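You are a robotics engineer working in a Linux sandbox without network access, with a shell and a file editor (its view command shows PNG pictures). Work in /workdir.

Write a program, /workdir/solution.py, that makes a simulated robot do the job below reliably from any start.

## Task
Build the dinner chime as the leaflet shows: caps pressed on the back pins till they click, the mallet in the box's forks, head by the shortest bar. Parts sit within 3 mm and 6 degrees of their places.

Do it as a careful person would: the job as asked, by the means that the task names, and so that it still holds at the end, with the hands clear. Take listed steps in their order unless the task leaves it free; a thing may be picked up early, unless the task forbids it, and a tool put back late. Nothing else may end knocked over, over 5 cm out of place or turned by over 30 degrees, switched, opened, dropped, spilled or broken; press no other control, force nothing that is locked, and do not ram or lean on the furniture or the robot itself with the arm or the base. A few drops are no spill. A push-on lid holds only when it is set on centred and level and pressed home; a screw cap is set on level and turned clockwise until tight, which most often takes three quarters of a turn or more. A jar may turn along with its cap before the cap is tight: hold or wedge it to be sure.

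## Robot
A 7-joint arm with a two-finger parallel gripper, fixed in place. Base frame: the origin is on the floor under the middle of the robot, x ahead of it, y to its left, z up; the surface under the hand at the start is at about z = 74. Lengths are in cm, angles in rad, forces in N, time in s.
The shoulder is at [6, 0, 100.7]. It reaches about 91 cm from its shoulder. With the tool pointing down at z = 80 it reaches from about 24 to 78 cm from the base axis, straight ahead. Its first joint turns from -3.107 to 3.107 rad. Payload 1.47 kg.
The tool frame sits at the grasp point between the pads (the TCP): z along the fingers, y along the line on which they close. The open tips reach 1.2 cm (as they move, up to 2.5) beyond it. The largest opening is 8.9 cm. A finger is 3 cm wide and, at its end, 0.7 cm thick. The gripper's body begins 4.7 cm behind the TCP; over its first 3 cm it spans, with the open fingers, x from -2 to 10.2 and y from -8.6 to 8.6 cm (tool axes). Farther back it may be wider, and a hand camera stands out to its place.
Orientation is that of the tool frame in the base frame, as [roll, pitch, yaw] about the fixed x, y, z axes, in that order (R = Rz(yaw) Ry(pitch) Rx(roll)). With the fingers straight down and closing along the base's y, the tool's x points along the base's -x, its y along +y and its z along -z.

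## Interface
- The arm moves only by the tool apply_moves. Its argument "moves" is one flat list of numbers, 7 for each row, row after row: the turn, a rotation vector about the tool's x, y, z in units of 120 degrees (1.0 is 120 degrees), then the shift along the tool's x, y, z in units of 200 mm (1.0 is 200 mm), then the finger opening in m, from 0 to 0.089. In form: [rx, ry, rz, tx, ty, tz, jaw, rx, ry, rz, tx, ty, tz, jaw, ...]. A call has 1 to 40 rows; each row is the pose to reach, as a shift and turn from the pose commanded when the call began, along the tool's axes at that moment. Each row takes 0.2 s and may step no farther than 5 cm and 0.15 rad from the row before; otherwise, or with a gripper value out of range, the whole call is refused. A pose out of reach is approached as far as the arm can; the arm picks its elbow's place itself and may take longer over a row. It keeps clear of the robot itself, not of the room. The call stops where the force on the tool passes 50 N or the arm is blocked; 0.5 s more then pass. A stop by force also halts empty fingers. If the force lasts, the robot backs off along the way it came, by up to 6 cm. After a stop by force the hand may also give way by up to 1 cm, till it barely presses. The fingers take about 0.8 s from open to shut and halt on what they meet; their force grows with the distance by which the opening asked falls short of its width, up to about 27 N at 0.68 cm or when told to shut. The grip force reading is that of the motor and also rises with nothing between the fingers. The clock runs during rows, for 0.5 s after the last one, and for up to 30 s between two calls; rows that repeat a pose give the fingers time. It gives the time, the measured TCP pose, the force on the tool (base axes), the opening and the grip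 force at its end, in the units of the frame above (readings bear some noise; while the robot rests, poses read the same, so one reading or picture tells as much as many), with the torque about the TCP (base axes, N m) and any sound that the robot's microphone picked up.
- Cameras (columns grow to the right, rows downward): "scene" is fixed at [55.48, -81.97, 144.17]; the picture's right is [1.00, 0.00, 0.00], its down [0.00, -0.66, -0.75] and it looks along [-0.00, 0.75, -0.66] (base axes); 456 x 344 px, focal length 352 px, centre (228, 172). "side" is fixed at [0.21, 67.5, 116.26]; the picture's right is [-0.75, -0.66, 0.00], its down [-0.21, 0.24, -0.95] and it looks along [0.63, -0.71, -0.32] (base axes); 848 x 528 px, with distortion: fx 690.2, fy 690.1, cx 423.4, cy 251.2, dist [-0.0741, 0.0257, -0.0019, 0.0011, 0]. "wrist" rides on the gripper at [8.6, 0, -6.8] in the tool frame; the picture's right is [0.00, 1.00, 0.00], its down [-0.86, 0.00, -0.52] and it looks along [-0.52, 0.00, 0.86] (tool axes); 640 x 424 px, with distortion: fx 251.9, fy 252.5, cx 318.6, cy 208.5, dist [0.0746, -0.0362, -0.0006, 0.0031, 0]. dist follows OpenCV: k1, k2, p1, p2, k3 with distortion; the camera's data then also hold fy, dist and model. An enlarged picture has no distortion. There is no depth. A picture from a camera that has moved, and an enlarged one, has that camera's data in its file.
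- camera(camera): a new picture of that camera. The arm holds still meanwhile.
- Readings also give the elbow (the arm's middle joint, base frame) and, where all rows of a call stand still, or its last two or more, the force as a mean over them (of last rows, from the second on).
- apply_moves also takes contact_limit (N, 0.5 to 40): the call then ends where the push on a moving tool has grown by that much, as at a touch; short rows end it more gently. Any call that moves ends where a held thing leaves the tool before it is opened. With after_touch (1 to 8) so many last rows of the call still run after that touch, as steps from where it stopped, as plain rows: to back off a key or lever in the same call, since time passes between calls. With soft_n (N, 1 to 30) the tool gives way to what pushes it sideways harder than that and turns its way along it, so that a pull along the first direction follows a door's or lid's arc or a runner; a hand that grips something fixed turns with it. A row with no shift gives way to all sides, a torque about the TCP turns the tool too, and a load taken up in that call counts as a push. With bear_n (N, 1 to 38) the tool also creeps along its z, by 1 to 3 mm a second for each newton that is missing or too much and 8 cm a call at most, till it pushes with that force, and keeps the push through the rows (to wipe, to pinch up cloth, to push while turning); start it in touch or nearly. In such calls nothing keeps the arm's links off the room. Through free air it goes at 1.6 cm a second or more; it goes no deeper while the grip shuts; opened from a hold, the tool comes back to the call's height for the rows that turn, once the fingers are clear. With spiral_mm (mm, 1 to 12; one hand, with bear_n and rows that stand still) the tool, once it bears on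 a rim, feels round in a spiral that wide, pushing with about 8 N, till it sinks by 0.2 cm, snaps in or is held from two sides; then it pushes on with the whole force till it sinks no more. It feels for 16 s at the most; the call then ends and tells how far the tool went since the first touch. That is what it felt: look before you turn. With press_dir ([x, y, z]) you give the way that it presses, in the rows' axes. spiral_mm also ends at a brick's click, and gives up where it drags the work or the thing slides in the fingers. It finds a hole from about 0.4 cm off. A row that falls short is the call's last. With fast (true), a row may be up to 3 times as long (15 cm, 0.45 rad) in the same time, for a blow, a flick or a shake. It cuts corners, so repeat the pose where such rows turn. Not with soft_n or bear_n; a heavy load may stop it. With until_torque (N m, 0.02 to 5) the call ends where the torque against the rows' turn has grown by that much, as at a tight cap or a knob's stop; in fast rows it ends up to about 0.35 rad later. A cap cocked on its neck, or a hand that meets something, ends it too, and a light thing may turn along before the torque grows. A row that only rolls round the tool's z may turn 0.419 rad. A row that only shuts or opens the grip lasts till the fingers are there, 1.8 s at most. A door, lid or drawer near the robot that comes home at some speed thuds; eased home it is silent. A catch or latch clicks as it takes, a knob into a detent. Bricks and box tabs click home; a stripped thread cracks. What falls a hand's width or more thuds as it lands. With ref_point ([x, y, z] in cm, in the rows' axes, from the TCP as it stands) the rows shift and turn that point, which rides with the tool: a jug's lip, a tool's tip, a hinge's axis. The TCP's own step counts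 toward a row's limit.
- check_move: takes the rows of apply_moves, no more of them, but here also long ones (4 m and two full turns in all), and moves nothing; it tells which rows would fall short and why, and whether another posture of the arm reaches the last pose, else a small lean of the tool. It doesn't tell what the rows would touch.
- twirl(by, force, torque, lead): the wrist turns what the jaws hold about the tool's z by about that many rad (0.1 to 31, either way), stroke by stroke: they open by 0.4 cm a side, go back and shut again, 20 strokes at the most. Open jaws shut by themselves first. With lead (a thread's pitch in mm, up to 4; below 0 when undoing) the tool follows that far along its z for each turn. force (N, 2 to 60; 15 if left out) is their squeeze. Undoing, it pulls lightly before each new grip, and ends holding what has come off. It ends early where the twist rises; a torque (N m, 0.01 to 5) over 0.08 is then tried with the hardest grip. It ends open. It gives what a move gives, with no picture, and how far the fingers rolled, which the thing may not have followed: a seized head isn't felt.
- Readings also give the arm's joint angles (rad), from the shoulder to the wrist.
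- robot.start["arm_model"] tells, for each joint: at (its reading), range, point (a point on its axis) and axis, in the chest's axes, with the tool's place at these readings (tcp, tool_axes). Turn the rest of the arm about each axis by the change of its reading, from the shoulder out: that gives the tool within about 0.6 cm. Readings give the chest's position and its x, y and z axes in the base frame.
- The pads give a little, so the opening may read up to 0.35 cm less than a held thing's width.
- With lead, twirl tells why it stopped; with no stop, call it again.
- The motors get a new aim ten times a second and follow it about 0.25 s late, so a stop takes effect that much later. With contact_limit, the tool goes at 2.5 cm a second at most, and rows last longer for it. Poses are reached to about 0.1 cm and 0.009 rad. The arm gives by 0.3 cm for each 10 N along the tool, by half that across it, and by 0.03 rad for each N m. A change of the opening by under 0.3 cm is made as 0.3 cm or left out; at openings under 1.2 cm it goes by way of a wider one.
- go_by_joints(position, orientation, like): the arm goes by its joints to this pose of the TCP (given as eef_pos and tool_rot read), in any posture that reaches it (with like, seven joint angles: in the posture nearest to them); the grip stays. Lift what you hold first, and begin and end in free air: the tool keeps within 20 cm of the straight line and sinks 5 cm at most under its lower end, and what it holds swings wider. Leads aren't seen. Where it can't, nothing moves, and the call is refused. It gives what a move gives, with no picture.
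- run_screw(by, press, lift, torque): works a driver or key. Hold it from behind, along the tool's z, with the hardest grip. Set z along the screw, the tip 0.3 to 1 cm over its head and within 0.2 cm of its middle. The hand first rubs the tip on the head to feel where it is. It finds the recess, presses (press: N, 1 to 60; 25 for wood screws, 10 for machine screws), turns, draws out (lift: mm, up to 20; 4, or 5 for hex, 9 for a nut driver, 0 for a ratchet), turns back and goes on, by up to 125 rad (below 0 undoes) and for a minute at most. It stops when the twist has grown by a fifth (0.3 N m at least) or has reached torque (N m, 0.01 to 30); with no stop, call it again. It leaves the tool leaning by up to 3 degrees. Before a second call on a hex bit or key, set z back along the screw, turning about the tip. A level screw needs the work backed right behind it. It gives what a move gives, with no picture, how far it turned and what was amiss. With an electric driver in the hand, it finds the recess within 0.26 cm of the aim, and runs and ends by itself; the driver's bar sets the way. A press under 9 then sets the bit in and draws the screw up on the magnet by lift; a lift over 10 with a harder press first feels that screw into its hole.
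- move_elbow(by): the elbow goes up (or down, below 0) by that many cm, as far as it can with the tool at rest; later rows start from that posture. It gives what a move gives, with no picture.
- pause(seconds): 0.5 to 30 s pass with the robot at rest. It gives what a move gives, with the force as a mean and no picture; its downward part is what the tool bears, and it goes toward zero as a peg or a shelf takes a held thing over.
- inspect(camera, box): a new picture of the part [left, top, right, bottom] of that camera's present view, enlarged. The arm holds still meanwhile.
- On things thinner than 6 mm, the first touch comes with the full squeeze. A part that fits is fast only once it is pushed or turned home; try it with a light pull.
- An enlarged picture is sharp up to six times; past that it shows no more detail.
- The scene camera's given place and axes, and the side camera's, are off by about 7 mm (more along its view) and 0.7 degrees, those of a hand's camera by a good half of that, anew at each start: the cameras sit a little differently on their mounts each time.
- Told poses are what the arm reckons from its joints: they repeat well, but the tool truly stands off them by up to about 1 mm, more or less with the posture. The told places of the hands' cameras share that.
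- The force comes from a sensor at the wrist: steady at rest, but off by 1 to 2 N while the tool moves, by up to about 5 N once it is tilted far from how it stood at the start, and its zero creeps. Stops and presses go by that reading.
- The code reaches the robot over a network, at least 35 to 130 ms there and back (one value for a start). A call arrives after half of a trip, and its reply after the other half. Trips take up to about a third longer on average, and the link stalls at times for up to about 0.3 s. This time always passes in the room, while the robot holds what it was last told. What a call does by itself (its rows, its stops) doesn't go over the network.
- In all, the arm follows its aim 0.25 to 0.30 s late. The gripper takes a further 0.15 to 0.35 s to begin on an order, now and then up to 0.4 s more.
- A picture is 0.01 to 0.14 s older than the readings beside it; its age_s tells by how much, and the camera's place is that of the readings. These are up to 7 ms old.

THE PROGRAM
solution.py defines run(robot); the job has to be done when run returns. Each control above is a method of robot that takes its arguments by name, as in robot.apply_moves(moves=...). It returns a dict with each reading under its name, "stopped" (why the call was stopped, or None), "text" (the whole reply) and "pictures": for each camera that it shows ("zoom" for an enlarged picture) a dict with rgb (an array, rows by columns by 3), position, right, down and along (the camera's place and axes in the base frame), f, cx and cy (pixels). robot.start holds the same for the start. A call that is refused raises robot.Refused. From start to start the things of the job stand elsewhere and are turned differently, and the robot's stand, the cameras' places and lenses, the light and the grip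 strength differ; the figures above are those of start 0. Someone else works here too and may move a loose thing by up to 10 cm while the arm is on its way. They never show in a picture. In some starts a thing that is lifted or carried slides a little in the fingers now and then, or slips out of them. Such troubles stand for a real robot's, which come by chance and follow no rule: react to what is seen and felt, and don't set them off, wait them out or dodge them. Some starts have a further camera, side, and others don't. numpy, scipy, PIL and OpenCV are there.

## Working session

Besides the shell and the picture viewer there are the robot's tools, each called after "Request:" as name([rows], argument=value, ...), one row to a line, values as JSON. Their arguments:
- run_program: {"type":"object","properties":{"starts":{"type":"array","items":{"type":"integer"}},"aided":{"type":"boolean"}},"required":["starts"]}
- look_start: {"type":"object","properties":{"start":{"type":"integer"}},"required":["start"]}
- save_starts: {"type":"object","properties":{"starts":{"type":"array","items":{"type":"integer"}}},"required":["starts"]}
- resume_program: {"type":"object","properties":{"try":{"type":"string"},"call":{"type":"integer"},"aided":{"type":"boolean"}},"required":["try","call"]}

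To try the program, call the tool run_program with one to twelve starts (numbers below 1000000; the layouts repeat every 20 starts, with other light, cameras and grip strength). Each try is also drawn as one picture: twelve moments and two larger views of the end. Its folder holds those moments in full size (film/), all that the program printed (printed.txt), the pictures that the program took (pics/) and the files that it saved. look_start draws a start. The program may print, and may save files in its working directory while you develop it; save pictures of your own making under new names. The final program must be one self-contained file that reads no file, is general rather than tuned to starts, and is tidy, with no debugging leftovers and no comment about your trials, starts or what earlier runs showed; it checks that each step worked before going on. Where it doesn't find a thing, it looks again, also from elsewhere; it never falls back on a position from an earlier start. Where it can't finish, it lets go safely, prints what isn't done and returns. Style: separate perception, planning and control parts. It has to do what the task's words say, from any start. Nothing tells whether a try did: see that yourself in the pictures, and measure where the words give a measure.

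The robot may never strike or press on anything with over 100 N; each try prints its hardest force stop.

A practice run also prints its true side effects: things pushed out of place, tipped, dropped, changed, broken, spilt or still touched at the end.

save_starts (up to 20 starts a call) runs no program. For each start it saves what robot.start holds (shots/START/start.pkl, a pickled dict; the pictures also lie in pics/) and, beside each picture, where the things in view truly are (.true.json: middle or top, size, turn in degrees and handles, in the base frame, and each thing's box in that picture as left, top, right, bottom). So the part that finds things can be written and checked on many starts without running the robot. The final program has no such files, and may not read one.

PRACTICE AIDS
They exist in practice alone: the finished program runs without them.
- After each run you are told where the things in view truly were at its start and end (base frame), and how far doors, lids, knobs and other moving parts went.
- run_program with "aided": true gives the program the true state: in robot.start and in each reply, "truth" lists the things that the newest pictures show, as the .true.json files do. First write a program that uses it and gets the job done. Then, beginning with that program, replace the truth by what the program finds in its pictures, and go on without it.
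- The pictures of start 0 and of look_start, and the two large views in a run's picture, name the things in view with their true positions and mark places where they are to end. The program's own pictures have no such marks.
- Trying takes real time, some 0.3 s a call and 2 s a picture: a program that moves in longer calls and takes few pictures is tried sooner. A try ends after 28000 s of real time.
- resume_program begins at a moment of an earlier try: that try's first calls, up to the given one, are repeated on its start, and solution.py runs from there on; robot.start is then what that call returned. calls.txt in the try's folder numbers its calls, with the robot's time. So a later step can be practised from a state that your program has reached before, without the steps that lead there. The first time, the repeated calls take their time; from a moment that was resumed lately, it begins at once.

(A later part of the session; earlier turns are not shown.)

```bash
cd /workdir && ./build.sh final && awk 'length>120' solution.py; grep -n -i -E "truth|pickle|open\(|debug|start [0-9]|trial|earlier|todo|imwrite|/workdir" solution.py; grep -n "print(" solution.py; sed -n 1,94p src/20_view.py; sed -n 1,120p src/25_detect.py
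```

```text
2231 solution.py
2148:    def reopen(self, step):
2174:                self.reopen(step)
2184:            self.reopen(step)
2200:                print(f"{step.name}: {drop}")
2204:                print(f"{step.name}: {setback}")
2227:        print(f"Not seen in place: {doubtful}" if doubtful else "The dinner chime is built.")
2229:        print(f"Not done ({reason}):", ", ".join(step.name for step in job.scene.open_steps))

# ---------------------------------------------------------------------------------------------------------------------
# Perception: pictures
# ---------------------------------------------------------------------------------------------------------------------

def ramp(value, zero_at, one_at):
    return np.clip((value - zero_at) / (one_at - zero_at), 0.0, 1.0)


def hull_seen_from(eye, points):
    """The corners of a convex body's outline as seen from a point, in clockwise order on the picture."""
    rays = points - eye
    rays /= np.linalg.norm(rays, axis=1, keepdims=True)
    along = rays.mean(axis=0)
    along /= np.linalg.norm(along)
    right = np.cross(along, np.eye(3)[np.argmin(np.abs(along))])
    right /= np.linalg.norm(right)
    flat = np.column_stack([rays @ right, rays @ np.cross(along, right)]) / np.maximum(rays @ along, 0.02)[:, None]
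    return cv2.convexHull((flat * 1000).astype(np.float32), clockwise=False, returnPoints=False)[:, 0]


def behind_hull(eye, hull, points):
    """Which of the points lie within the outline of a convex body, as seen from the eye."""
    corners = hull[hull_seen_from(eye, hull)] - eye
    normals = np.cross(corners, np.roll(corners, -1, axis=0))
    return np.all((points - eye) @ normals.T > 0, axis=1)


def told_pose(picture):
    axes = np.column_stack([picture["right"], picture["down"], picture["along"]])
    return pose_of(Rotation.from_matrix(axes).as_matrix(), picture["position"])


class Mount:
    """How the hand camera truly sits, as a correction to its told pose."""

    def __init__(self):
        self.error = np.eye(4)


class View:
    """One picture of the hand camera, with its geometry and its colours relative to the table's."""

    def __init__(self, picture, tool, opening, mount, table_colour=None):
        self.rgb = np.asarray(picture["rgb"], np.float32)
        self.told = told_pose(picture)
        self.tool, self.mount = tool, mount
        self.focal = picture["f"]
        self.matrix = np.array([[picture["f"], 0, picture["cx"] - 0.5],
                                [0, picture.get("fy", picture["f"]), picture["cy"] - 0.5], [0, 0, 1]])
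        self.dist = np.array(picture.get("dist", np.zeros(5)), float)
        self.screens = [apply(tool, hull) for hull in finger_hulls(opening)]
        self.smooth = cv2.GaussianBlur(np.sqrt(self.rgb + 8), (0, 0), 0.7)
        self._shades = {}
        self._measure_colours(table_colour)

    def _measure_colours(self, table_colour):
        image = cv2.GaussianBlur(self.rgb, (0, 0), 0.8) + 6
        redness, yellowness = np.log(image[..., 0] / image[..., 1]), np.log(image[..., 1] / image[..., 2])
        light = image.mean(axis=2)
        if table_colour is None:
            creamy = (np.abs(redness - 0.06) < 0.16) & (np.abs(yellowness - 0.19) < 0.17) & (light > 90)
            table = creamy & (image.max(axis=2) < 257)
            table_colour = (0.06, 0.19, 220.0)
            if table.sum() > 3000:
                table_colour = (np.median(redness[table]), np.median(yellowness[table]), np.median(light[creamy]))
        self.table_colour = table_colour
        self.redness, self.yellowness = redness - table_colour[0], yellowness - table_colour[1]
        self.light = light / table_colour[2]

    def shade(self, name):
        """How much each pixel looks like the named material, from 0 to 1."""
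        if name not in self._shades:
            r, y, light = self.redness, self.yellowness, self.light
            lit = ramp(light, 0.08, 0.16)
            rules = {
                "green": lambda: ramp(r, -0.2, -0.45) * ramp(y, -0.1, 0.05),
                "maroon": lambda: ramp(r - np.maximum(y, 0), 0.35, 0.65) * ramp(r, 0.45, 0.65),
                "red": lambda: self.shade("maroon") * lit,
                "gold": lambda: ramp(y - np.maximum(r, 0), 0.25, 0.45) * ramp(r, -0.2, -0.05) * lit,
                "glare": lambda: ramp(self.rgb[..., :2].min(axis=2), 225, 250) * ramp(light, 1.0, 1.1),
                "brass": lambda: np.maximum(self.shade("gold"), self.shade("glare")),
                "wood": lambda: (ramp(r, 0.1, 0.24) * ramp(r, 0.75, 0.6) * ramp(y, 0.6, 0.45)
                                 * ramp(light, 0.8, 0.6) * lit),
                "tan": lambda: (ramp(r, 0.05, 0.15) * ramp(y, 0.08, 0.2) * ramp(y, 0.7, 0.55)
                                * ramp(light, 0.3, 0.45) * ramp(r - y, 0.2, 0.05)),
                "dark": lambda: ramp(light, 0.5, 0.35) * ramp(np.abs(r), 0.25, 0.12) * ramp(y, 0.2, 0.05),
                "hole": lambda: ramp(light, 0.28, 0.16),
                "table": lambda: ramp(np.abs(r), 0.2, 0.12) * ramp(np.abs(y), 0.3, 0.2) * ramp(light, 0.35, 0.5),
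            }
            self._shades[name] = rules[name]().astype(np.float32)
        return self._shades[name]

    @property

# ---------------------------------------------------------------------------------------------------------------------
# Perception: finding things
# ---------------------------------------------------------------------------------------------------------------------

SHOULDER = np.array([6.0, 0.0, 100.7])
FARTHEST = 93.0
SHADE_OF = {"strip": "green", "bar": "gold", "cap": "red", "mallet": "tan"}
LAID_OUT_AT = {"strip": 0.5, "bar": RACK_HEIGHT + 0.3, "cap": 0.8, "mallet": 2.55}
IN_HAND = {"strip": (1.5, 0.2, 0.3, 0.01, 0.15, 0.03), "bar": (1.5, 0.2, 0.3, 0.01, 0.15, 0.03),
           "cap": (0.4, 0.2, 0.2, 0.005, 0.005, 0.001), "mallet": (1.5, 0.2, 0.3, 0.001, 0.15, 0.03)}


@dataclass
class Blob:
    """A patch of one shade, laid out on a level plane."""
    centre: np.ndarray
    yaw: float
    length: float
    width: float
    area: float
    whole: bool


def radius_of(point):
    return math.hypot(point[0] - SHOULDER[0], point[1] - SHOULDER[1])


def azimuth_of(point):
    return math.atan2(point[1] - SHOULDER[1], point[0] - SHOULDER[0])


def find_blobs(view, shade, z, least_pixels=12):
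    _, labels, stats, _ = cv2.connectedComponentsWithStats((view.shade(shade) > 0.5).astype(np.uint8), connectivity=4)
    blobs = []
    for label in np.flatnonzero(stats[:, cv2.CC_STAT_AREA] >= least_pixels):
        if label == 0:
            continue
        contours, _ = cv2.findContours((labels == label).astype(np.uint8), cv2.RETR_EXTERNAL, cv2.CHAIN_APPROX_NONE)
        points = view.on_plane(max(contours, key=len)[:, 0], z)
        flat = points[:, :2].astype(np.float32)
        (x, y), (a, b), degrees = cv2.minAreaRect(flat)
        if radius_of((x, y)) > FARTHEST:
            continue
        pixel = np.linalg.norm(np.array([x, y, z]) - view.eye) / view.focal
        blobs.append(Blob(np.array([x, y, z]), rad(degrees) + (0 if a >= b else math.pi / 2), max(a, b) + pixel,
                          min(a, b) + pixel, cv2.contourArea(flat), bool(view.sees(points, border=1).all())))
    return blobs


def slide_along(view, blob, shapes):
    """Which of the long, holed shapes the blob is a part of, and where along its axis that shape lies.

    The holes decide, since glare, a finger or the picture's border may cut the blob short.
    """
    axis = flat_pose(*(blob.centre + UP * shapes[0].size[2] / 2), blob.yaw)
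    step, width = 0.1, shapes[0].size[1]
    xs = np.arange(-240, 241) * step

    def profile(image, y):
        return view.sample(image, view.project(apply(axis, np.column_stack([xs, np.full(len(xs), y), 0 * xs])))[0])

    seen = view.sees(apply(axis, np.column_stack([xs, 0 * xs, 0 * xs])), border=2)
    darkest = np.min([profile(view.light, y) for y in np.linspace(-0.15, 0.15, 5) * width], axis=0)
    dots = np.clip(1 - darkest / np.maximum(np.minimum(np.roll(darkest, 8), np.roll(darkest, -8)), 0.02), 0, 0.5) * 2
    likeness = np.max([profile(view.shade(shapes[0].pieces[0].shade), y * width) for y in (-0.27, 0.27)], axis=0)
    best = (0.0, None)
    for shape in shapes:
        length = shape.size[0]
        play = (length - blob.length) / 2 + 1.0
        for centre in np.arange(-play, play, step):
            holes = np.round((centre + np.array(shape.holes)) / step).astype(int) + len(xs) // 2
            holes = holes[seen[holes]]
            out = np.abs(xs - centre) - length / 2
            inside, beyond = seen & (out < -0.3), seen & (out > 0.6) & (out < 1.6)
            if len(holes) < 2 or np.sort(dots[holes])[-2] < 0.25:
                continue
            overrun = likeness[beyond].mean() if beyond.any() else 0.4
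            score = dots[holes].mean() + likeness[inside].mean() - 0.5 * overrun
            if score > best[0]:
                best = (score, (shape, flat_pose(*blob.centre, blob.yaw) @ flat_pose(centre, 0, 0)))
    return best[1]


def guess_parts(view, kind, z):
    """The shapes and rough poses of the parts of this kind in the view, were their middles at this height."""
    guesses = []
    for blob in find_blobs(view, SHADE_OF[kind], z):
        slant = np.linalg.norm(blob.centre[:2] - view.eye[:2]) / (view.eye[2] - z)
        pose = flat_pose(*blob.centre, blob.yaw)
        if kind == "cap":
            if 0.9 < blob.width < 2.6 and blob.length < 2.6 + 2.5 * slant:
                guesses.append((CAP, pose))
        elif kind == "mallet":
            if 9.0 < blob.length < 19.5 and blob.width < 2.2 + slant:
                for flip in (0.0, math.pi):
                    guess = turned(pose, flip) @ flat_pose(blob.length / 2 - SHAFT_END, 0, 0)
                    if (view.share("dark", apply(guess, ring(0.8, (HEAD_X, 0, 0), 12))) or 0) > 0.5:
                        guesses.append((MALLET, guess))
        else:
            shapes = BARS if kind == "bar" else [STRIP]
            length, width, height = shapes[0].size
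            if 5.0 < blob.length < length + 2.0 and 0.6 * width < blob.width < width + 0.8 + 1.3 * height * slant:
                guesses += filter(None, [slide_along(view, blob, shapes)])
    return guesses


def fit_resting(shape, guess, view, reaches=(0.8, 0.4, 0.2, 0.1), screens=()):
    """The pose of a part that rests at the guess's height and tilt."""
    attitude = pose_of(guess[:3, :3], 0.0)
    tilted = replace(shape, pieces=[replace(piece, points=apply(attitude, piece.points)) for piece in shape.pieces])
    freedom = ON_TABLE[:5] + (0.002,) if shape is CAP and abs(guess[2, 2]) > 0.9 else ON_TABLE
    fit = fit_shape(tilted, flat_pose(*guess[:3, 3]), [view], freedom, reaches, screens)
    return replace(fit, pose=fit.pose @ attitude)


def find_parts(view, kind, z):
    fits = [(shape, fit_resting(shape, guess, view)) for shape, guess in guess_parts(view, kind, z)]
    return [(shape, fit) for shape, fit in fits if fit.support > 0.65 and fit.seen > 0.5]
```

```bash
cd /workdir && sed -n 38,105p src/60_job.py; grep -n "#" solution.py | grep -v "# ---" | cut -c1-170
```

```text
                self.scene.shunned.append(tool)
                raise OutOfReach("the arm did not reach a pose")

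    def look_from(self, tool):
        with suppress(OutOfReach):
            self.cross_to(tool, None if self.arm.holding else WIDE_OPEN)
        return self.eye.look()

    def release(self, shape):
        self.arm.set_jaw(max(release_opening(shape), self.arm.opening + 0.6))
        self.arm.rise_to(self.transit_z, 5.0, rest=2)

    # Getting to know the table

    def survey(self):
        scene = self.scene
        for attempt in range(4):
            poses = search_poses(scene.table_z) if attempt % 2 else survey_poses(scene.table_z, self.arm.pose)
            views = [self.look_from(pose) for pose in poses]
            fits = list(filter(None, (find_box(view, scene.top_z) for view in views)))
            if fits:
                scene.box = max(fits, key=lambda fit: fit.support * fit.seen).pose
                nearer = self.calibrate()
                if nearer:
                    for view in views + nearer:
                        scene.update(view)
                    return
        raise Unfinished("the box was not found")

    def calibrate(self):
        """Fit the camera's mount to views of the box from several sides; returns these views if they all agree."""
        scene, mount = self.scene, self.eye.mount
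        views = [self.look_from(box_view_pose(scene.box, distance, rad(turn), rad(lean)))
                 for distance, turn, lean in ((42.0, 0, 31), (26.0, -80, 10), (26.0, 0, 22), (26.0, 80, 0))]

        def fit_mount(box):
            return fit_shape(BOX, scene.level(box), views, (2.0, 2.0, 0.05, 0.002, 0.002, 0.2),
                             (1.5, 1.0, 0.8, 0.5, 0.3, 0.15, 0.1), scene.fork_screens(box), mount).pose

        box = fit_mount(scene.box)
        still = (0.02, 0.02, 0.1, 0.001, 0.001, 0.001)
        if min(fit_shape(BOX, box, [view], still, (0.2, 0.1), scene.fork_screens(box)).support for view in views) < 0.7:
            mount.error = np.eye(4)
            return None
        scene.box = scene.level(box)
        self.feel_height()
        fit_mount(box)
        return views

    def feel_height(self):
        """Touch a free spot on the box's top with the shut fingers."""
        scene, arm = self.scene, self.arm

        def spot():
            return min(apply(scene.box, [(0, -8.0, 0), (0, 10.0, 0), (-11.5, 1.5, 0), (11.5, 1.5, 0)]), key=radius_of)

        for _ in range(4):
            self.cross_to(hand_pose(spot(), yaw_of(arm.pose)), 0.0)
            self.find_box_again(self.eye.look())
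            if np.linalg.norm(spot()[:2] - arm.pose[:2, 3]) < 0.8:
                touched = arm.lower(arm.z - tip_length(0.0) - scene.top_z + 1.5, 2.0, 3.0)
                if touched and abs(arm.z - tip_length(0.0) - scene.top_z) < 1.5:
                    scene.table_z = arm.z - tip_length(0.0) - BOX_HEIGHT
                    scene.box = scene.level(scene.box)
                    return

    def find_box_again(self, view, screens=()):
        """Tells whether the view at hand showed the box; if not, it is looked for from higher up."""
21:# Geometry
117:# The kit and the hand
143:    layer: int = 0          # hides the pieces of its own layer and of those under it
144:    hollow: bool = False    # its shade lies round it
154:    play: float = 0.0       # how far its pieces may be off their places
185:    entry: float            # how far over its seat the part first meets a pin or fork
253:# Perception: pictures
402:# Perception: fitting shapes to their outlines
413:    support: float          # share of the visible outline that was found where the pose puts it
414:    seen: float             # share of the outline that was visible
415:    spread: np.ndarray      # how uncertain the pose's six numbers remain
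416:    error: float = 0.0      # of the outline, in pixels
427:    worth: np.ndarray       # less where the points crowd in the picture
538:# Perception: finding things
687:    if shape is MALLET and grip[0, 0] < 0:      # with its head behind the fingers, only its place sideways shows
741:# Perception: parts that have strayed and may lie anyhow
903:# Perception: what is known of the table
912:    strayed: bool = False   # it does not lie as the kit is laid out
925:    shunned: list = field(default_factory=list)     # hand poses that did not work out
926:    box_support: float = 0.72                       # asked of a view of the box; it is eased after each false alarm
972:    # The box
1008:        slides = range(-4, 4) if step.shape is MALLET else [0]      # the forks let the mallet lie anywhere lengthwise
1018:    # The loose parts
1127:# Planning: what the arm can do
1135:SWING_RADIUS, OPEN_TABLE_RADIUS = 60.0, 73.0    # farther out, the hand's load or a part may meet the leaflet
1137:FINGER_PROFILE = ((0.0, 0.7), (0.5, 0.7), (1.0, 0.8), (1.6, 0.9), (2.3, 1.1),      # (way from the tip, thickness)
1276:# Planning: where to look from
1326:# Planning: taking and seating a part
1332:    tips_at: tuple          # the fingers' lowest edge, over the part's middle; all but the first are for strays
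1333:    offsets: tuple          # along its length
1336:    leans: tuple            # degrees about the closing line; above 0 the camera rises
1339:    rolls: tuple = (0,)     # degrees about the part's length, where it lies and where it is seated
1361:    tool: np.ndarray        # where the TCP goes
1362:    width: float            # of the part between the pads
1363:    opening: float          # on the way there
1364:    grip: np.ndarray        # the part's pose in the tool frame once it is held
1427:            # The pads square up a flat-sided part, while a round one stays as it lay.
1495:# Planning: putting a part down in the open, and nudging one that cannot be gripped
1647:# Control
1710:            self.set_jaw(release_opening(shape))    # the fingers may have shut on a pin
1813:# The job
1827:        self.grip = None        # the held part's pose in the tool frame
1828:        self.mislaid = []       # (shape, spot) of parts that have to be looked for
1829:        self.disturbed = False  # the fingers have been after a stray among the seated parts
1831:    # Getting about
1859:    # Getting to know the table
1926:    # Looking for a part
1964:    # Taking a part
2066:    # Seating it
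```

```bash
cd /workdir && cp solution.py /tmp/final_v2.py && md5sum solution.py && cat tools/end.py
```

```text
29c8b71bd8d2e5693ebfa87309d90459  solution.py
"""Lines: start | box x y yaw | 2 strips x y yaw | 4 bars x y yaw | mallet x y yaw | 4 caps x y  -> offsets from the seats."""
import sys; sys.path.insert(0,'/workdir/tools')
from data import *
S=load(); steps=S.leaflet_steps()
for line in sys.stdin:
    if not line.strip(): continue
    f=[np.array(x.split(),float) for x in line.split('|')]
    parts={'strip':f[2].reshape(-1,3),'bar':f[3].reshape(-1,3),'mallet':f[4].reshape(-1,3),'cap':f[5].reshape(-1,2)}
    def errs(yaw):
        B=S.flat_pose(*f[1][:2],78.4,np.radians(yaw)); out=[]
        for i,st in enumerate(steps):
            P=B@st.seat; c=parts[st.shape.kind]
            t=c[i-2] if st.shape.kind=='bar' else min(c,key=lambda t:np.linalg.norm(t[:2]-P[:2,3]))
            a=0 if len(t)==2 else np.radians(t[2]+(90 if st.shape.kind=='bar' else 0))-S.yaw_of(P)
            a=S.wrap(a) if st.shape.kind=='mallet' else S.wrap(2*a)/2
            out.append((np.linalg.norm(t[:2]-P[:2,3]),abs(np.degrees(a))))
        return np.array(out)
    e=min((errs(y) for y in f[1][2]+np.linspace(-.5,.5,11)),key=lambda e:(e[:,0]**2).sum())
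    print('%d worst %.1f mm (%s), %.1f deg; mallet %.1f mm'%(f[0][0],10*e[:,0].max(),steps[e[:,0].argmax()].name,e[:,1].max(),10*e[-1,0]))
```

Request:
run_program(starts=[410,411,412,413,414,415,416,417,418,419])

```text
start 410: the program ran to its end; ended at 546 s after 355 calls; force stops 0; side effects: none; picture: runs/035_start410/film.png
truly, at the start (base frame, cm): sound box middle [65.0, -4.6, 77.5], turned -89.0 degrees; cushion strip middle [65.9, -23.6, 74.5], turned 7.0 degrees; cushion strip middle [43.3, -17.2, 74.5], turned -94.0 degrees; longest chime bar middle [72.7, 23.5, 75.7], turned -61.0 degrees; long chime bar middle [67.2, 33.2, 75.7], turned -61.0 degrees; short chime bar middle [75.4, 18.6, 75.7], turned -61.0 degrees; shortest chime bar middle [69.9, 28.4, 75.7], turned -61.0 degrees; mallet middle [68.5, -45.8, 76.5], turned 4.0 degrees; pin cap middle [52.6, -43.4, 74.8], turned -155.0 degrees; pin cap middle [51.7, -39.8, 74.8], turned -84.0 degrees; pin cap middle [55.7, -36.4, 74.8], turned -95.0 degrees; pin cap middle [69.6, -37.3, 74.8], turned 26.0 degrees; bar rest middle [71.3, 25.9, 74.7], turned -61.0 degrees
truly, at the end (base frame, cm): sound box middle [65.0, -4.6, 77.5], turned -89.0 degrees; cushion strip middle [62.2, -4.7, 78.9], turned 97.0 degrees; cushion strip middle [71.0, -4.5, 78.9], turned -94.0 degrees; longest chime bar middle [66.4, 3.8, 79.7], turned -89.0 degrees; long chime bar middle [66.5, -1.7, 79.7], turned -88.0 degrees; short chime bar middle [66.7, -7.3, 79.7], turned -89.0 degrees; shortest chime bar middle [66.8, -13.0, 79.7], turned -88.0 degrees; mallet middle [54.2, -4.9, 80.3], turned -89.0 degrees; pin cap middle [71.6, 4.0, 81.0], turned -105.0 degrees; pin cap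 middle [71.2, -1.6, 81.0], turned -49.0 degrees; pin cap middle [70.8, -7.2, 81.0], turned 121.0 degrees; pin cap middle [70.3, -12.8, 81.0], turned 36.0 degrees; leaflet middle [92.7, -15.1, 87.3], turned -93.0 degrees; bar rest middle [71.3, 25.9, 74.7], turned -61.0 degrees
cap of the short bar: a cap slipped out of the fingers
The dinner chime is built.

start 411: the program ran to its end; ended at 408 s after 251 calls; force stops 0; side effects: none; picture: runs/035_start411/film.png
truly, at the start (base frame, cm): sound box middle [59.9, -6.3, 77.5], turned -169.0 degrees; cushion strip middle [60.9, -25.3, 74.5], turned -5.0 degrees; cushion strip middle [70.0, -31.7, 74.5], turned -2.0 degrees; longest chime bar middle [52.9, 22.1, 75.7], turned -78.0 degrees; long chime bar middle [50.6, 33.1, 75.7], turned -78.0 degrees; short chime bar middle [54.1, 16.6, 75.7], turned -78.0 degrees; shortest chime bar middle [51.7, 27.6, 75.7], turned -78.0 degrees; mallet middle [50.6, -45.2, 76.5], turned 3.0 degrees; pin cap middle [43.7, -29.0, 74.8], turned 43.0 degrees; pin cap middle [55.4, -32.8, 74.8], turned -57.0 degrees; pin cap middle [58.2, -38.0, 74.8], turned -91.0 degrees; pin cap middle [76.0, -38.3, 74.8], turned -104.0 degrees; bar rest middle [52.3, 24.8, 74.7], turned -78.0 degrees
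truly, at the end (base frame, cm): sound box middle [59.9, -6.3, 77.5], turned -169.0 degrees; cushion strip middle [61.0, -12.1, 78.9], turned 5.0 degrees; cushion strip middle [59.3, -3.5, 78.9], turned 16.0 degrees; longest chime bar middle [68.5, -6.3, 79.7], turned -170.0 degrees; long chime bar middle [63.0, -7.3, 79.7], turned -170.0 degrees; short chime bar middle [57.5, -8.3, 79.7], turned -169.0 degrees; shortest chime bar middle [51.9, -9.3, 79.7], turned -169.0 degrees; mallet middle [57.8, 4.4, 80.3], turned -169.0 degrees; pin cap middle [58.2, -12.3, 81.0], turned 74.0 degrees; pin cap middle [63.8, -11.8, 81.0], turned -32.0 degrees; pin cap middle [69.4, -11.4, 81.0], turned -71.0 degrees; pin cap middle [52.6, -12.8, 81.0], turned -53.0 degrees; leaflet middle [89.4, -5.1, 87.3], turned -92.0 degrees; bar rest middle [52.3, 24.8, 74.7], turned -78.0 degrees
The dinner chime is built.

start 412: the program ran to its end; ended at 395 s after 242 calls; force stops 0; side effects: none; picture: runs/035_start412/film.png
truly, at the start (base frame, cm): sound box middle [61.8, -11.2, 77.5], turned -106.0 degrees; cushion strip middle [61.0, -30.7, 74.5], turned 177.0 degrees; cushion strip middle [72.2, -53.7, 74.5], turned 179.0 degrees; longest chime bar middle [60.4, 20.3, 75.7], turned -121.0 degrees; long chime bar middle [66.1, 29.9, 75.7], turned -121.0 degrees; short chime bar middle [57.5, 15.5, 75.7], turned -121.0 degrees; shortest chime bar middle [63.3, 25.1, 75.7], turned -121.0 degrees; mallet middle [61.5, -45.5, 76.5], turned 4.0 degrees; pin cap middle [38.0, -32.4, 74.8], turned -111.0 degrees; pin cap middle [52.0, -37.1, 74.8], turned -173.0 degrees; pin cap middle [64.8, -38.5, 74.8], turned -65.0 degrees; pin cap middle [81.6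, -28.6, 74.8], turned -58.0 degrees; mallet holder middle [61.2, -45.5, 75.6], turned 4.0 degrees
truly, at the end (base frame, cm): sound box middle [61.8, -11.2, 77.5], turned -106.0 degrees; cushion strip middle [67.5, -12.7, 78.9], turned -111.0 degrees; cushion strip middle [59.0, -10.4, 78.9], turned -100.0 degrees; longest chime bar middle [65.6, -3.6, 79.7], turned -106.0 degrees; long chime bar middle [64.1, -8.9, 79.7], turned -106.0 degrees; short chime bar middle [62.6, -14.3, 79.7], turned -106.0 degrees; shortest chime bar middle [61.1, -19.7, 79.7], turned -106.0 degrees; mallet middle [51.3, -8.3, 80.3], turned -106.0 degrees; pin cap middle [66.5, -15.4, 81.0], turned -80.0 degrees; pin cap middle [68.5, -10.2, 81.0], turned -146.0 degrees; pin cap middle [70.6, -4.9, 81.0], turned -32.0 degrees; pin cap middle [64.4, -20.7, 81.0], turned -28.0 degrees; bar rest middle [61.8, 22.7, 74.7], turned -121.0 degrees; leaflet middle [94.4, 0.3, 87.3], turned -92.0 degrees; mallet holder middle [61.2, -45.5, 75.6], turned 4.0 degrees
The dinner chime is built.

start 413: the program ran to its end; ended at 406 s after 240 calls; force stops 0; side effects: none; picture: runs/035_start413/film.png
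truly, at the start (base frame, cm): sound box middle [68.0, -5.7, 77.5], turned -84.0 degrees; cushion strip middle [57.7, -26.6, 74.5], turned -6.0 degrees; cushion strip middle [59.0, -31.9, 74.5], turned 178.0 degrees; longest chime bar middle [61.2, 22.1, 75.7], turned -83.0 degrees; long chime bar middle [59.9, 33.3, 75.7], turned -83.0 degrees; short chime bar middle [61.8, 16.6, 75.7], turned -83.0 degrees; shortest chime bar middle [60.5, 27.7, 75.7], turned -83.0 degrees; mallet middle [59.8, -42.5, 76.5], turned -2.0 degrees; pin cap middle [42.5, -36.3, 74.8], turned -80.0 degrees; pin cap middle [53.5, -37.3, 74.8], turned -51.0 degrees; pin cap middle [77.7, -32.8, 74.8], turned -114.0 degrees; pin cap middle [85.6, -32.0, 74.8], turned 58.0 degrees
truly, at the end (base frame, cm): sound box middle [68.0, -5.7, 77.5], turned -84.0 degrees; cushion strip middle [65.1, -5.9, 78.9], turned 102.0 degrees; cushion strip middle [73.9, -5.0, 78.9], turned -90.0 degrees; longest chime bar middle [68.7, 2.9, 79.7], turned -84.0 degrees; long chime bar middle [69.3, -2.7, 79.7], turned -84.0 degrees; short chime bar middle [69.8, -8.2, 79.7], turned -84.0 degrees; shortest chime bar middle [70.4, -13.8, 79.7], turned -84.0 degrees; mallet middle [57.2, -6.7, 80.3], turned -84.0 degrees; pin cap middle [73.9, 3.4, 81.0], turned -36.0 degrees; pin cap middle [73.9, -2.2, 81.0], turned -12.0 degrees; pin cap middle [73.9, -7.9, 81.0], turned -96.0 degrees; pin cap middle [73.9, -13.5, 81.0], turned 29.0 degrees; leaflet middle [93.1, -0.6, 87.3], turned -91.0 degrees; bar rest middle [60.8, 24.9, 74.7], turned -83.0 degrees; mallet holder middle [59.5, -42.5, 75.6], turned -2.0 degrees
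The dinner chime is built.

start 414: the program ran to its end; ended at 487 s after 299 calls; force stops 0; side effects: none; picture: runs/035_start414/film.png
truly, at the start (base frame, cm): sound box middle [54.2, -46.0, 77.5], turned -136.0 degrees; cushion strip middle [37.2, -29.9, 74.5], turned -123.0 degrees; cushion strip middle [28.1, -53.1, 74.5], turned -17.0 degrees; longest chime bar middle [68.9, -22.0, 75.7], turned -124.0 degrees; long chime bar middle [75.1, -12.6, 75.7], turned -124.0 degrees; short chime bar middle [65.8, -26.6, 75.7], turned -124.0 degrees; shortest chime bar middle [72.0, -17.3, 75.7], turned -124.0 degrees; mallet middle [17.2, -70.3, 76.5], turned -30.0 degrees; pin cap middle [24.2, -61.5, 74.8], turned -124.0 degrees; pin cap middle [37.7, -62.8, 74.8], turned -163.0 degrees; pin cap middle [26.8, -65.0, 74.8], turned -105.0 degrees; pin cap middle [40.9, -71.7, 74.8], turned -103.0 degrees; mallet holder middle [16.9, -70.2, 75.6], turned -30.0 degrees
truly, at the end (base frame, cm): sound box middle [54.2, -46.0, 77.5], turned -135.0 degrees; cushion strip middle [58.3, -50.2, 78.9], turned 39.0 degrees; cushion strip middle [52.2, -43.9, 78.9], turned 50.0 degrees; longest chime bar middle [61.1, -41.2, 79.7], turned -136.0 degrees; long chime bar middle [57.1, -45.1, 79.7], turned -136.0 degrees; short chime bar middle [53.2, -49.0, 79.7], turned -135.0 degrees; shortest chime bar middle [49.2, -52.9, 79.7], turned -135.0 degrees; mallet middle [46.4, -38.3, 80.3], turned -136.0 degrees; pin cap middle [56.1, -52.0, 81.0], turned -96.0 degrees; pin cap middle [64.9, -44.9, 81.0], turned -134.0 degrees; pin cap middle [60.5, -48.4, 81.0], turned -63.0 degrees; pin cap middle [51.8, -55.5, 81.0], turned -90.0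 degrees; leaflet middle [72.7, -67.7, 87.3], turned -141.0 degrees; bar rest middle [70.4, -19.6, 74.7], turned -124.0 degrees
cap of the long bar: a cap slipped out of the fingers
The dinner chime is built.

start 415: the program ran to its end; ended at 412 s after 249 calls; force stops 0; side effects: none; picture: runs/035_start415/film.png
truly, at the start (base frame, cm): sound box middle [60.7, -11.3, 77.5], turned -90.0 degrees; cushion strip middle [57.8, -29.2, 74.5], turned 1.0 degrees; cushion strip middle [41.7, -47.4, 74.5], turned -93.0 degrees; longest chime bar middle [60.9, 14.0, 75.7], turned -69.0 degrees; long chime bar middle [56.8, 24.4, 75.7], turned -69.0 degrees; short chime bar middle [62.9, 8.8, 75.7], turned -69.0 degrees; shortest chime bar middle [58.8, 19.2, 75.7], turned -69.0 degrees; mallet middle [66.1, -53.8, 76.5], turned 17.0 degrees; pin cap middle [53.9, -35.5, 74.8], turned 136.0 degrees; pin cap middle [58.3, -43.3, 74.8], turned -116.0 degrees; pin cap middle [68.3, -35.9, 74.8], turned 128.0 degrees; pin cap middle [60.4, -37.3, 74.8], turned -84.0 degrees; bar rest middle [59.8, 16.6, 74.7], turned -69.0 degrees
truly, at the end (base frame, cm): sound box middle [60.7, -11.3, 77.5], turned -90.0 degrees; cushion strip middle [66.6, -11.3, 78.9], turned 84.0 degrees; cushion strip middle [57.8, -11.2, 78.9], turned -85.0 degrees; longest chime bar middle [62.3, -2.9, 79.7], turned -90.0 degrees; long chime bar middle [62.3, -8.4, 79.7], turned -90.0 degrees; short chime bar middle [62.2, -14.0, 79.7], turned -90.0 degrees; shortest chime bar middle [62.2, -19.6, 79.7], turned -90.0 degrees; mallet middle [49.7, -11.3, 80.3], turned -90.0 degrees; pin cap middle [65.7, -19.7, 81.0], turned 159.0 degrees; pin cap middle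 [66.9, -8.5, 81.0], turned -85.0 degrees; pin cap middle [66.3, -14.1, 81.0], turned 137.0 degrees; pin cap middle [67.5, -2.9, 81.0], turned -48.0 degrees; bar rest middle [59.8, 16.6, 74.7], turned -69.0 degrees; leaflet middle [91.8, 0.9, 87.3], turned -86.0 degrees
The dinner chime is built.

start 416: the program ran to its end; ended at 380 s after 238 calls; force stops 0; side effects: none; picture: runs/035_start416/film.png
truly, at the start (base frame, cm): sound box middle [58.5, -5.1, 77.5], turned -88.0 degrees; cushion strip middle [59.0, -24.4, 74.5], turned -180.0 degrees; cushion strip middle [57.4, -28.8, 74.5], turned -5.0 degrees; longest chime bar middle [69.4, 24.3, 75.7], turned -71.0 degrees; long chime bar middle [65.7, 34.9, 75.7], turned -71.0 degrees; short chime bar middle [71.2, 19.1, 75.7], turned -71.0 degrees; shortest chime bar middle [67.5, 29.6, 75.7], turned -71.0 degrees; mallet middle [59.9, -45.9, 76.5], turned 10.0 degrees; pin cap middle [47.6, -39.1, 74.8], turned -71.0 degrees; pin cap middle [50.8, -34.4, 74.8], turned -11.0 degrees; pin cap middle [75.2, -31.8, 74.8], turned -90.0 degrees; pin cap middle [60.6, -40.2, 74.8], turned 24.0 degrees
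truly, at the end (base frame, cm): sound box middle [58.5, -5.1, 77.5], turned -88.0 degrees; cushion strip middle [64.4, -4.9, 78.9], turned -94.0 degrees; cushion strip middle [55.6, -5.3, 78.9], turned 97.0 degrees; longest chime bar middle [59.7, 3.4, 79.7], turned -88.0 degrees; long chime bar middle [59.9, -2.2, 79.7], turned -88.0 degrees; short chime bar middle [60.1, -7.8, 79.7], turned -88.0 degrees; shortest chime bar middle [60.2, -13.4, 79.7], turned -88.0 degrees; mallet middle [47.6, -5.7, 80.3], turned -88.0 degrees; pin cap middle [64.9, 3.5, 81.0], turned -23.0 degrees; pin cap middle [64.6, -2.1, 81.0], turned 21.0 degrees; pin cap middle [63.9, -13.3, 81.0], turned -73.0 degrees; pin cap middle [64.2, -7.7, 81.0], turned 60.0 degrees; leaflet middle [90.5, -5.1, 87.3], turned -91.0 degrees; bar rest middle [68.5, 27.0, 74.7], turned -71.0 degrees
The dinner chime is built.

start 417: the program ran to its end; ended at 396 s after 243 calls; force stops 0; side effects: none; picture: runs/035_start417/film.png
truly, at the start (base frame, cm): sound box middle [65.9, -3.7, 77.5], turned 94.0 degrees; cushion strip middle [61.0, -21.2, 74.5], turned 3.0 degrees; cushion strip middle [65.6, -26.4, 74.5], turned 7.0 degrees; longest chime bar middle [47.3, 24.3, 75.7], turned -123.0 degrees; long chime bar middle [53.5, 33.7, 75.7], turned -123.0 degrees; short chime bar middle [44.3, 19.6, 75.7], turned -123.0 degrees; shortest chime bar middle [50.4, 29.0, 75.7], turned -123.0 degrees; mallet middle [60.7, -42.2, 76.5], turned -33.0 degrees; pin cap middle [52.3, -32.1, 74.8], turned 74.0 degrees; pin cap middle [68.0, -32.1, 74.8], turned -84.0 degrees; pin cap middle [64.5, -33.3, 74.8], turned -88.0 degrees; pin cap middle [78.0, -31.3, 74.8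], turned 126.0 degrees; bar rest middle [48.9, 26.6, 74.7], turned -123.0 degrees
truly, at the end (base frame, cm): sound box middle [65.9, -3.7, 77.5], turned 94.0 degrees; cushion strip middle [68.9, -3.5, 78.9], turned 100.0 degrees; cushion strip middle [60.1, -4.1, 78.9], turned 89.0 degrees; longest chime bar middle [65.1, -12.2, 79.7], turned 94.0 degrees; long chime bar middle [64.7, -6.6, 79.7], turned -86.0 degrees; short chime bar middle [64.3, -1.0, 79.7], turned -86.0 degrees; shortest chime bar middle [63.9, 4.6, 79.7], turned -86.0 degrees; mallet middle [76.8, -2.8, 80.3], turned 94.0 degrees; pin cap middle [60.1, -1.3, 81.0], turned 107.0 degrees; pin cap middle [59.8, -12.6, 81.0], turned -71.0 degrees; pin cap middle [60.0, -7.0, 81.0], turned -64.0 degrees; pin cap middle [60.2, 4.3, 81.0], turned -175.0 degrees; leaflet middle [93.7, -8.2, 87.3], turned -87.0 degrees; bar rest middle [48.9, 26.6, 74.7], turned -123.0 degrees; mallet holder middle [60.4, -42.0, 75.6], turned -33.0 degrees
The dinner chime is built.

start 418: the program ran to its end; ended at 384 s after 239 calls; force stops 0; side effects: none; picture: runs/035_start418/film.png
truly, at the start (base frame, cm): sound box middle [60.8, -4.6, 77.5], turned -90.0 degrees; cushion strip middle [59.3, -24.5, 74.5], turned -179.0 degrees; cushion strip middle [56.5, -29.2, 74.5], turned -1.0 degrees; longest chime bar middle [49.9, 22.6, 75.7], turned -97.0 degrees; long chime bar middle [51.2, 33.7, 75.7], turned -97.0 degrees; short chime bar middle [49.2, 17.1, 75.7], turned -97.0 degrees; shortest chime bar middle [50.5, 28.2, 75.7], turned -97.0 degrees; mallet middle [60.5, -43.4, 76.5], turned -16.0 degrees; pin cap middle [38.8, -25.7, 74.8], turned -7.0 degrees;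 pin cap middle [53.6, -33.0, 74.8], turned 175.0 degrees; pin cap middle [72.3, -27.5, 74.8], turned -94.0 degrees; pin cap middle [80.0, -33.8, 74.8], turned -128.0 degrees; bar rest middle [50.2, 25.4, 74.7], turned -97.0 degrees
truly, at the end (base frame, cm): sound box middle [60.9, -4.6, 77.5], turned -90.0 degrees; cushion strip middle [58.0, -4.6, 78.9], turned -84.0 degrees; cushion strip middle [66.7, -4.6, 78.9], turned 84.0 degrees; longest chime bar middle [62.3, 3.7, 79.7], turned -90.0 degrees; long chime bar middle [62.4, -1.8, 79.7], turned -90.0 degrees; short chime bar middle [62.3, -7.4, 79.7], turned -90.0 degrees; shortest chime bar middle [62.3, -13.0, 79.7], turned -90.0 degrees; mallet middle [49.9, -4.6, 80.3], turned -90.0 degrees; pin cap middle [66.5, -7.4, 81.0], turned 28.0 degrees; pin cap middle [67.1, -1.8, 81.0], turned -149.0 degrees; pin cap middle [67.6, 3.8, 81.0], turned -68.0 degrees; pin cap middle [65.9, -13.0, 81.0], turned -89.0 degrees; bar rest middle [50.2, 25.4, 74.7], turned -97.0 degrees; leaflet middle [91.4, -7.1, 87.3], turned -88.0 degrees
The dinner chime is built.

start 419: the program ran to its end; ended at 399 s after 246 calls; force stops 0; side effects: none; picture: runs/035_start419/film.png
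truly, at the start (base frame, cm): sound box middle [50.8, -42.8, 77.5], turned -137.0 degrees; cushion strip middle [36.7, -61.2, 74.5], turned 136.0 degrees; cushion strip middle [31.9, -63.2, 74.5], turned -42.0 degrees; longest chime bar middle [64.6, -19.3, 75.7], turned -159.0 degrees; long chime bar middle [75.1, -15.4, 75.7], turned -159.0 degrees; short chime bar middle [59.4, -21.3, 75.7], turned -159.0 degrees; shortest chime bar middle [69.9, -17.4, 75.7], turned -159.0 degrees; mallet middle [27.5, -75.2, 76.5], turned -40.0 degrees; pin cap middle [8.9, -58.2, 74.8], turned 170.0 degrees; pin cap middle [20.9, -63.3, 74.8], turned 71.0 degrees; pin cap middle [30.5, -69.4, 74.8], turned -100.0 degrees; pin cap middle [35.5, -73.7, 74.8], turned -155.0 degrees
truly, at the end (base frame, cm): sound box middle [50.8, -42.8, 77.5], turned -137.0 degrees; cushion strip middle [48.8, -40.7, 78.9], turned -131.0 degrees; cushion strip middle [54.9, -47.1, 78.9], turned 37.0 degrees; longest chime bar middle [58.0, -38.2, 79.7], turned -137.0 degrees; long chime bar middle [53.9, -41.9, 79.7], turned -137.0 degrees; short chime bar middle [49.9, -45.8, 79.7], turned -137.0 degrees; shortest chime bar middle [45.7, -49.6, 79.7], turned -137.0 degrees; mallet middle [43.3, -34.9, 80.3], turned -137.0 degrees; pin cap middle [61.6, -42.0, 81.0], turned -148.0 degrees; pin cap middle [52.6, -48.8, 81.0], turned 105.0 degrees; pin cap middle [57.1, -45.4, 81.0], turned -74.0 degrees; pin cap middle [48.2, -52.3, 81.0], turned -142.0 degrees; bar rest middle [67.3, -18.3, 74.7], turned -159.0 degrees; leaflet middle [71.8, -68.5, 87.3], turned -134.0 degrees
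The dinner chime is built.
```

```bash
cd /workdir && python tools/end.py <<'E'
410|65.0 -4.6 -89|62.2 -4.7 97 71.0 -4.5 -94|66.4 3.8 -89 66.5 -1.7 -88 66.7 -7.3 -89 66.8 -13.0 -88|54.2 -4.9 -89|71.6 4.0 71.2 -1.6 70.8 -7.2 70.3 -12.8
411|59.9 -6.3 -169|61.0 -12.1 5 59.3 -3.5 16|68.5 -6.3 -170 63.0 -7.3 -170 57.5 -8.3 -169 51.9 -9.3 -169|57.8 4.4 -169|58.2 -12.3 63.8 -11.8 69.4 -11.4 52.6 -12.8
412|61.8 -11.2 -106|67.5 -12.7 -111 59.0 -10.4 -100|65.6 -3.6 -106 64.1 -8.9 -106 62.6 -14.3 -106 61.1 -19.7 -106|51.3 -8.3 -106|66.5 -15.4 68.5 -10.2 70.6 -4.9 64.4 -20.7
413|68.0 -5.7 -84|65.1 -5.9 102 73.9 -5.0 -90|68.7 2.9 -84 69.3 -2.7 -84 69.8 -8.2 -84 70.4 -13.8 -84|57.2 -6.7 -84|73.9 3.4 73.9 -2.2 73.9 -7.9 73.9 -13.5
414|54.2 -46.0 -135|58.3 -50.2 39 52.2 -43.9 50|61.1 -41.2 -136 57.1 -45.1 -136 53.2 -49.0 -135 49.2 -52.9 -135|46.4 -38.3 -136|56.1 -52.0 64.9 -44.9 60.5 -48.4 51.8 -55.5
415|60.7 -11.3 -90|66.6 -11.3 84 57.8 -11.2 -85|62.3 -2.9 -90 62.3 -8.4 -90 62.2 -14.0 -90 62.2 -19.6 -90|49.7 -11.3 -90|65.7 -19.7 66.9 -8.5 66.3 -14.1 67.5 -2.9
416|58.5 -5.1 -88|64.4 -4.9 -94 55.6 -5.3 97|59.7 3.4 -88 59.9 -2.2 -88 60.1 -7.8 -88 60.2 -13.4 -88|47.6 -5.7 -88|64.9 3.5 64.6 -2.1 63.9 -13.3 64.2 -7.7
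417|65.9 -3.7 94|68.9 -3.5 100 60.1 -4.1 89|65.1 -12.2 94 64.7 -6.6 -86 64.3 -1.0 -86 63.9 4.6 -86|76.8 -2.8 94|60.1 -1.3 59.8 -12.6 60.0 -7.0 60.2 4.3
418|60.9 -4.6 -90|58.0 -4.6 -84 66.7 -4.6 84|62.3 3.7 -90 62.4 -1.8 -90 62.3 -7.4 -90 62.3 -13.0 -90|49.9 -4.6 -90|66.5 -7.4 67.1 -1.8 67.6 3.8 65.9 -13.0
419|50.8 -42.8 -137|48.8 -40.7 -131 54.9 -47.1 37|58.0 -38.2 -137 53.9 -41.9 -137 49.9 -45.8 -137 45.7 -49.6 -137|43.3 -34.9 -137|61.6 -42.0 52.6 -48.8 57.1 -45.4 48.2 -52.3
E
for d in runs/035_*; do echo -n "$d snaps: "; grep -i -c -E "snap|click" $d/calls.txt; done; head -3 runs/035_start410/calls.txt | cut -c1-200
```

```text
410 worst 1.4 mm (short bar), 0.5 deg; mallet 1.2 mm
411 worst 1.0 mm (longest bar), 0.6 deg; mallet 0.7 mm
412 worst 1.3 mm (longest bar), 0.4 deg; mallet 0.3 mm
413 worst 1.5 mm (mallet), 0.6 deg; mallet 1.5 mm
414 worst 1.5 mm (long bar), 0.6 deg; mallet 1.2 mm
415 worst 1.4 mm (long bar), 0.4 deg; mallet 0.8 mm
416 worst 1.5 mm (mallet), 0.8 deg; mallet 1.5 mm
417 worst 1.3 mm (shortest bar), 0.3 deg; mallet 0.5 mm
418 worst 1.5 mm (longest bar), 0.5 deg; mallet 0.8 mm
419 worst 1.1 mm (short bar), 0.6 deg; mallet 0.4 mm
runs/035_start410 snaps: 0
runs/035_start411 snaps: 0
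runs/035_start412 snaps: 0
runs/035_start413 snaps: 0
runs/035_start414 snaps: 0
runs/035_start415 snaps: 0
runs/035_start416 snaps: 0
runs/035_start417 snaps: 0
runs/035_start418 snaps: 0
runs/035_start419 snaps: 0
1 4.2 s apply_moves
2 6.0 s apply_moves
3 6.0 s camera
```

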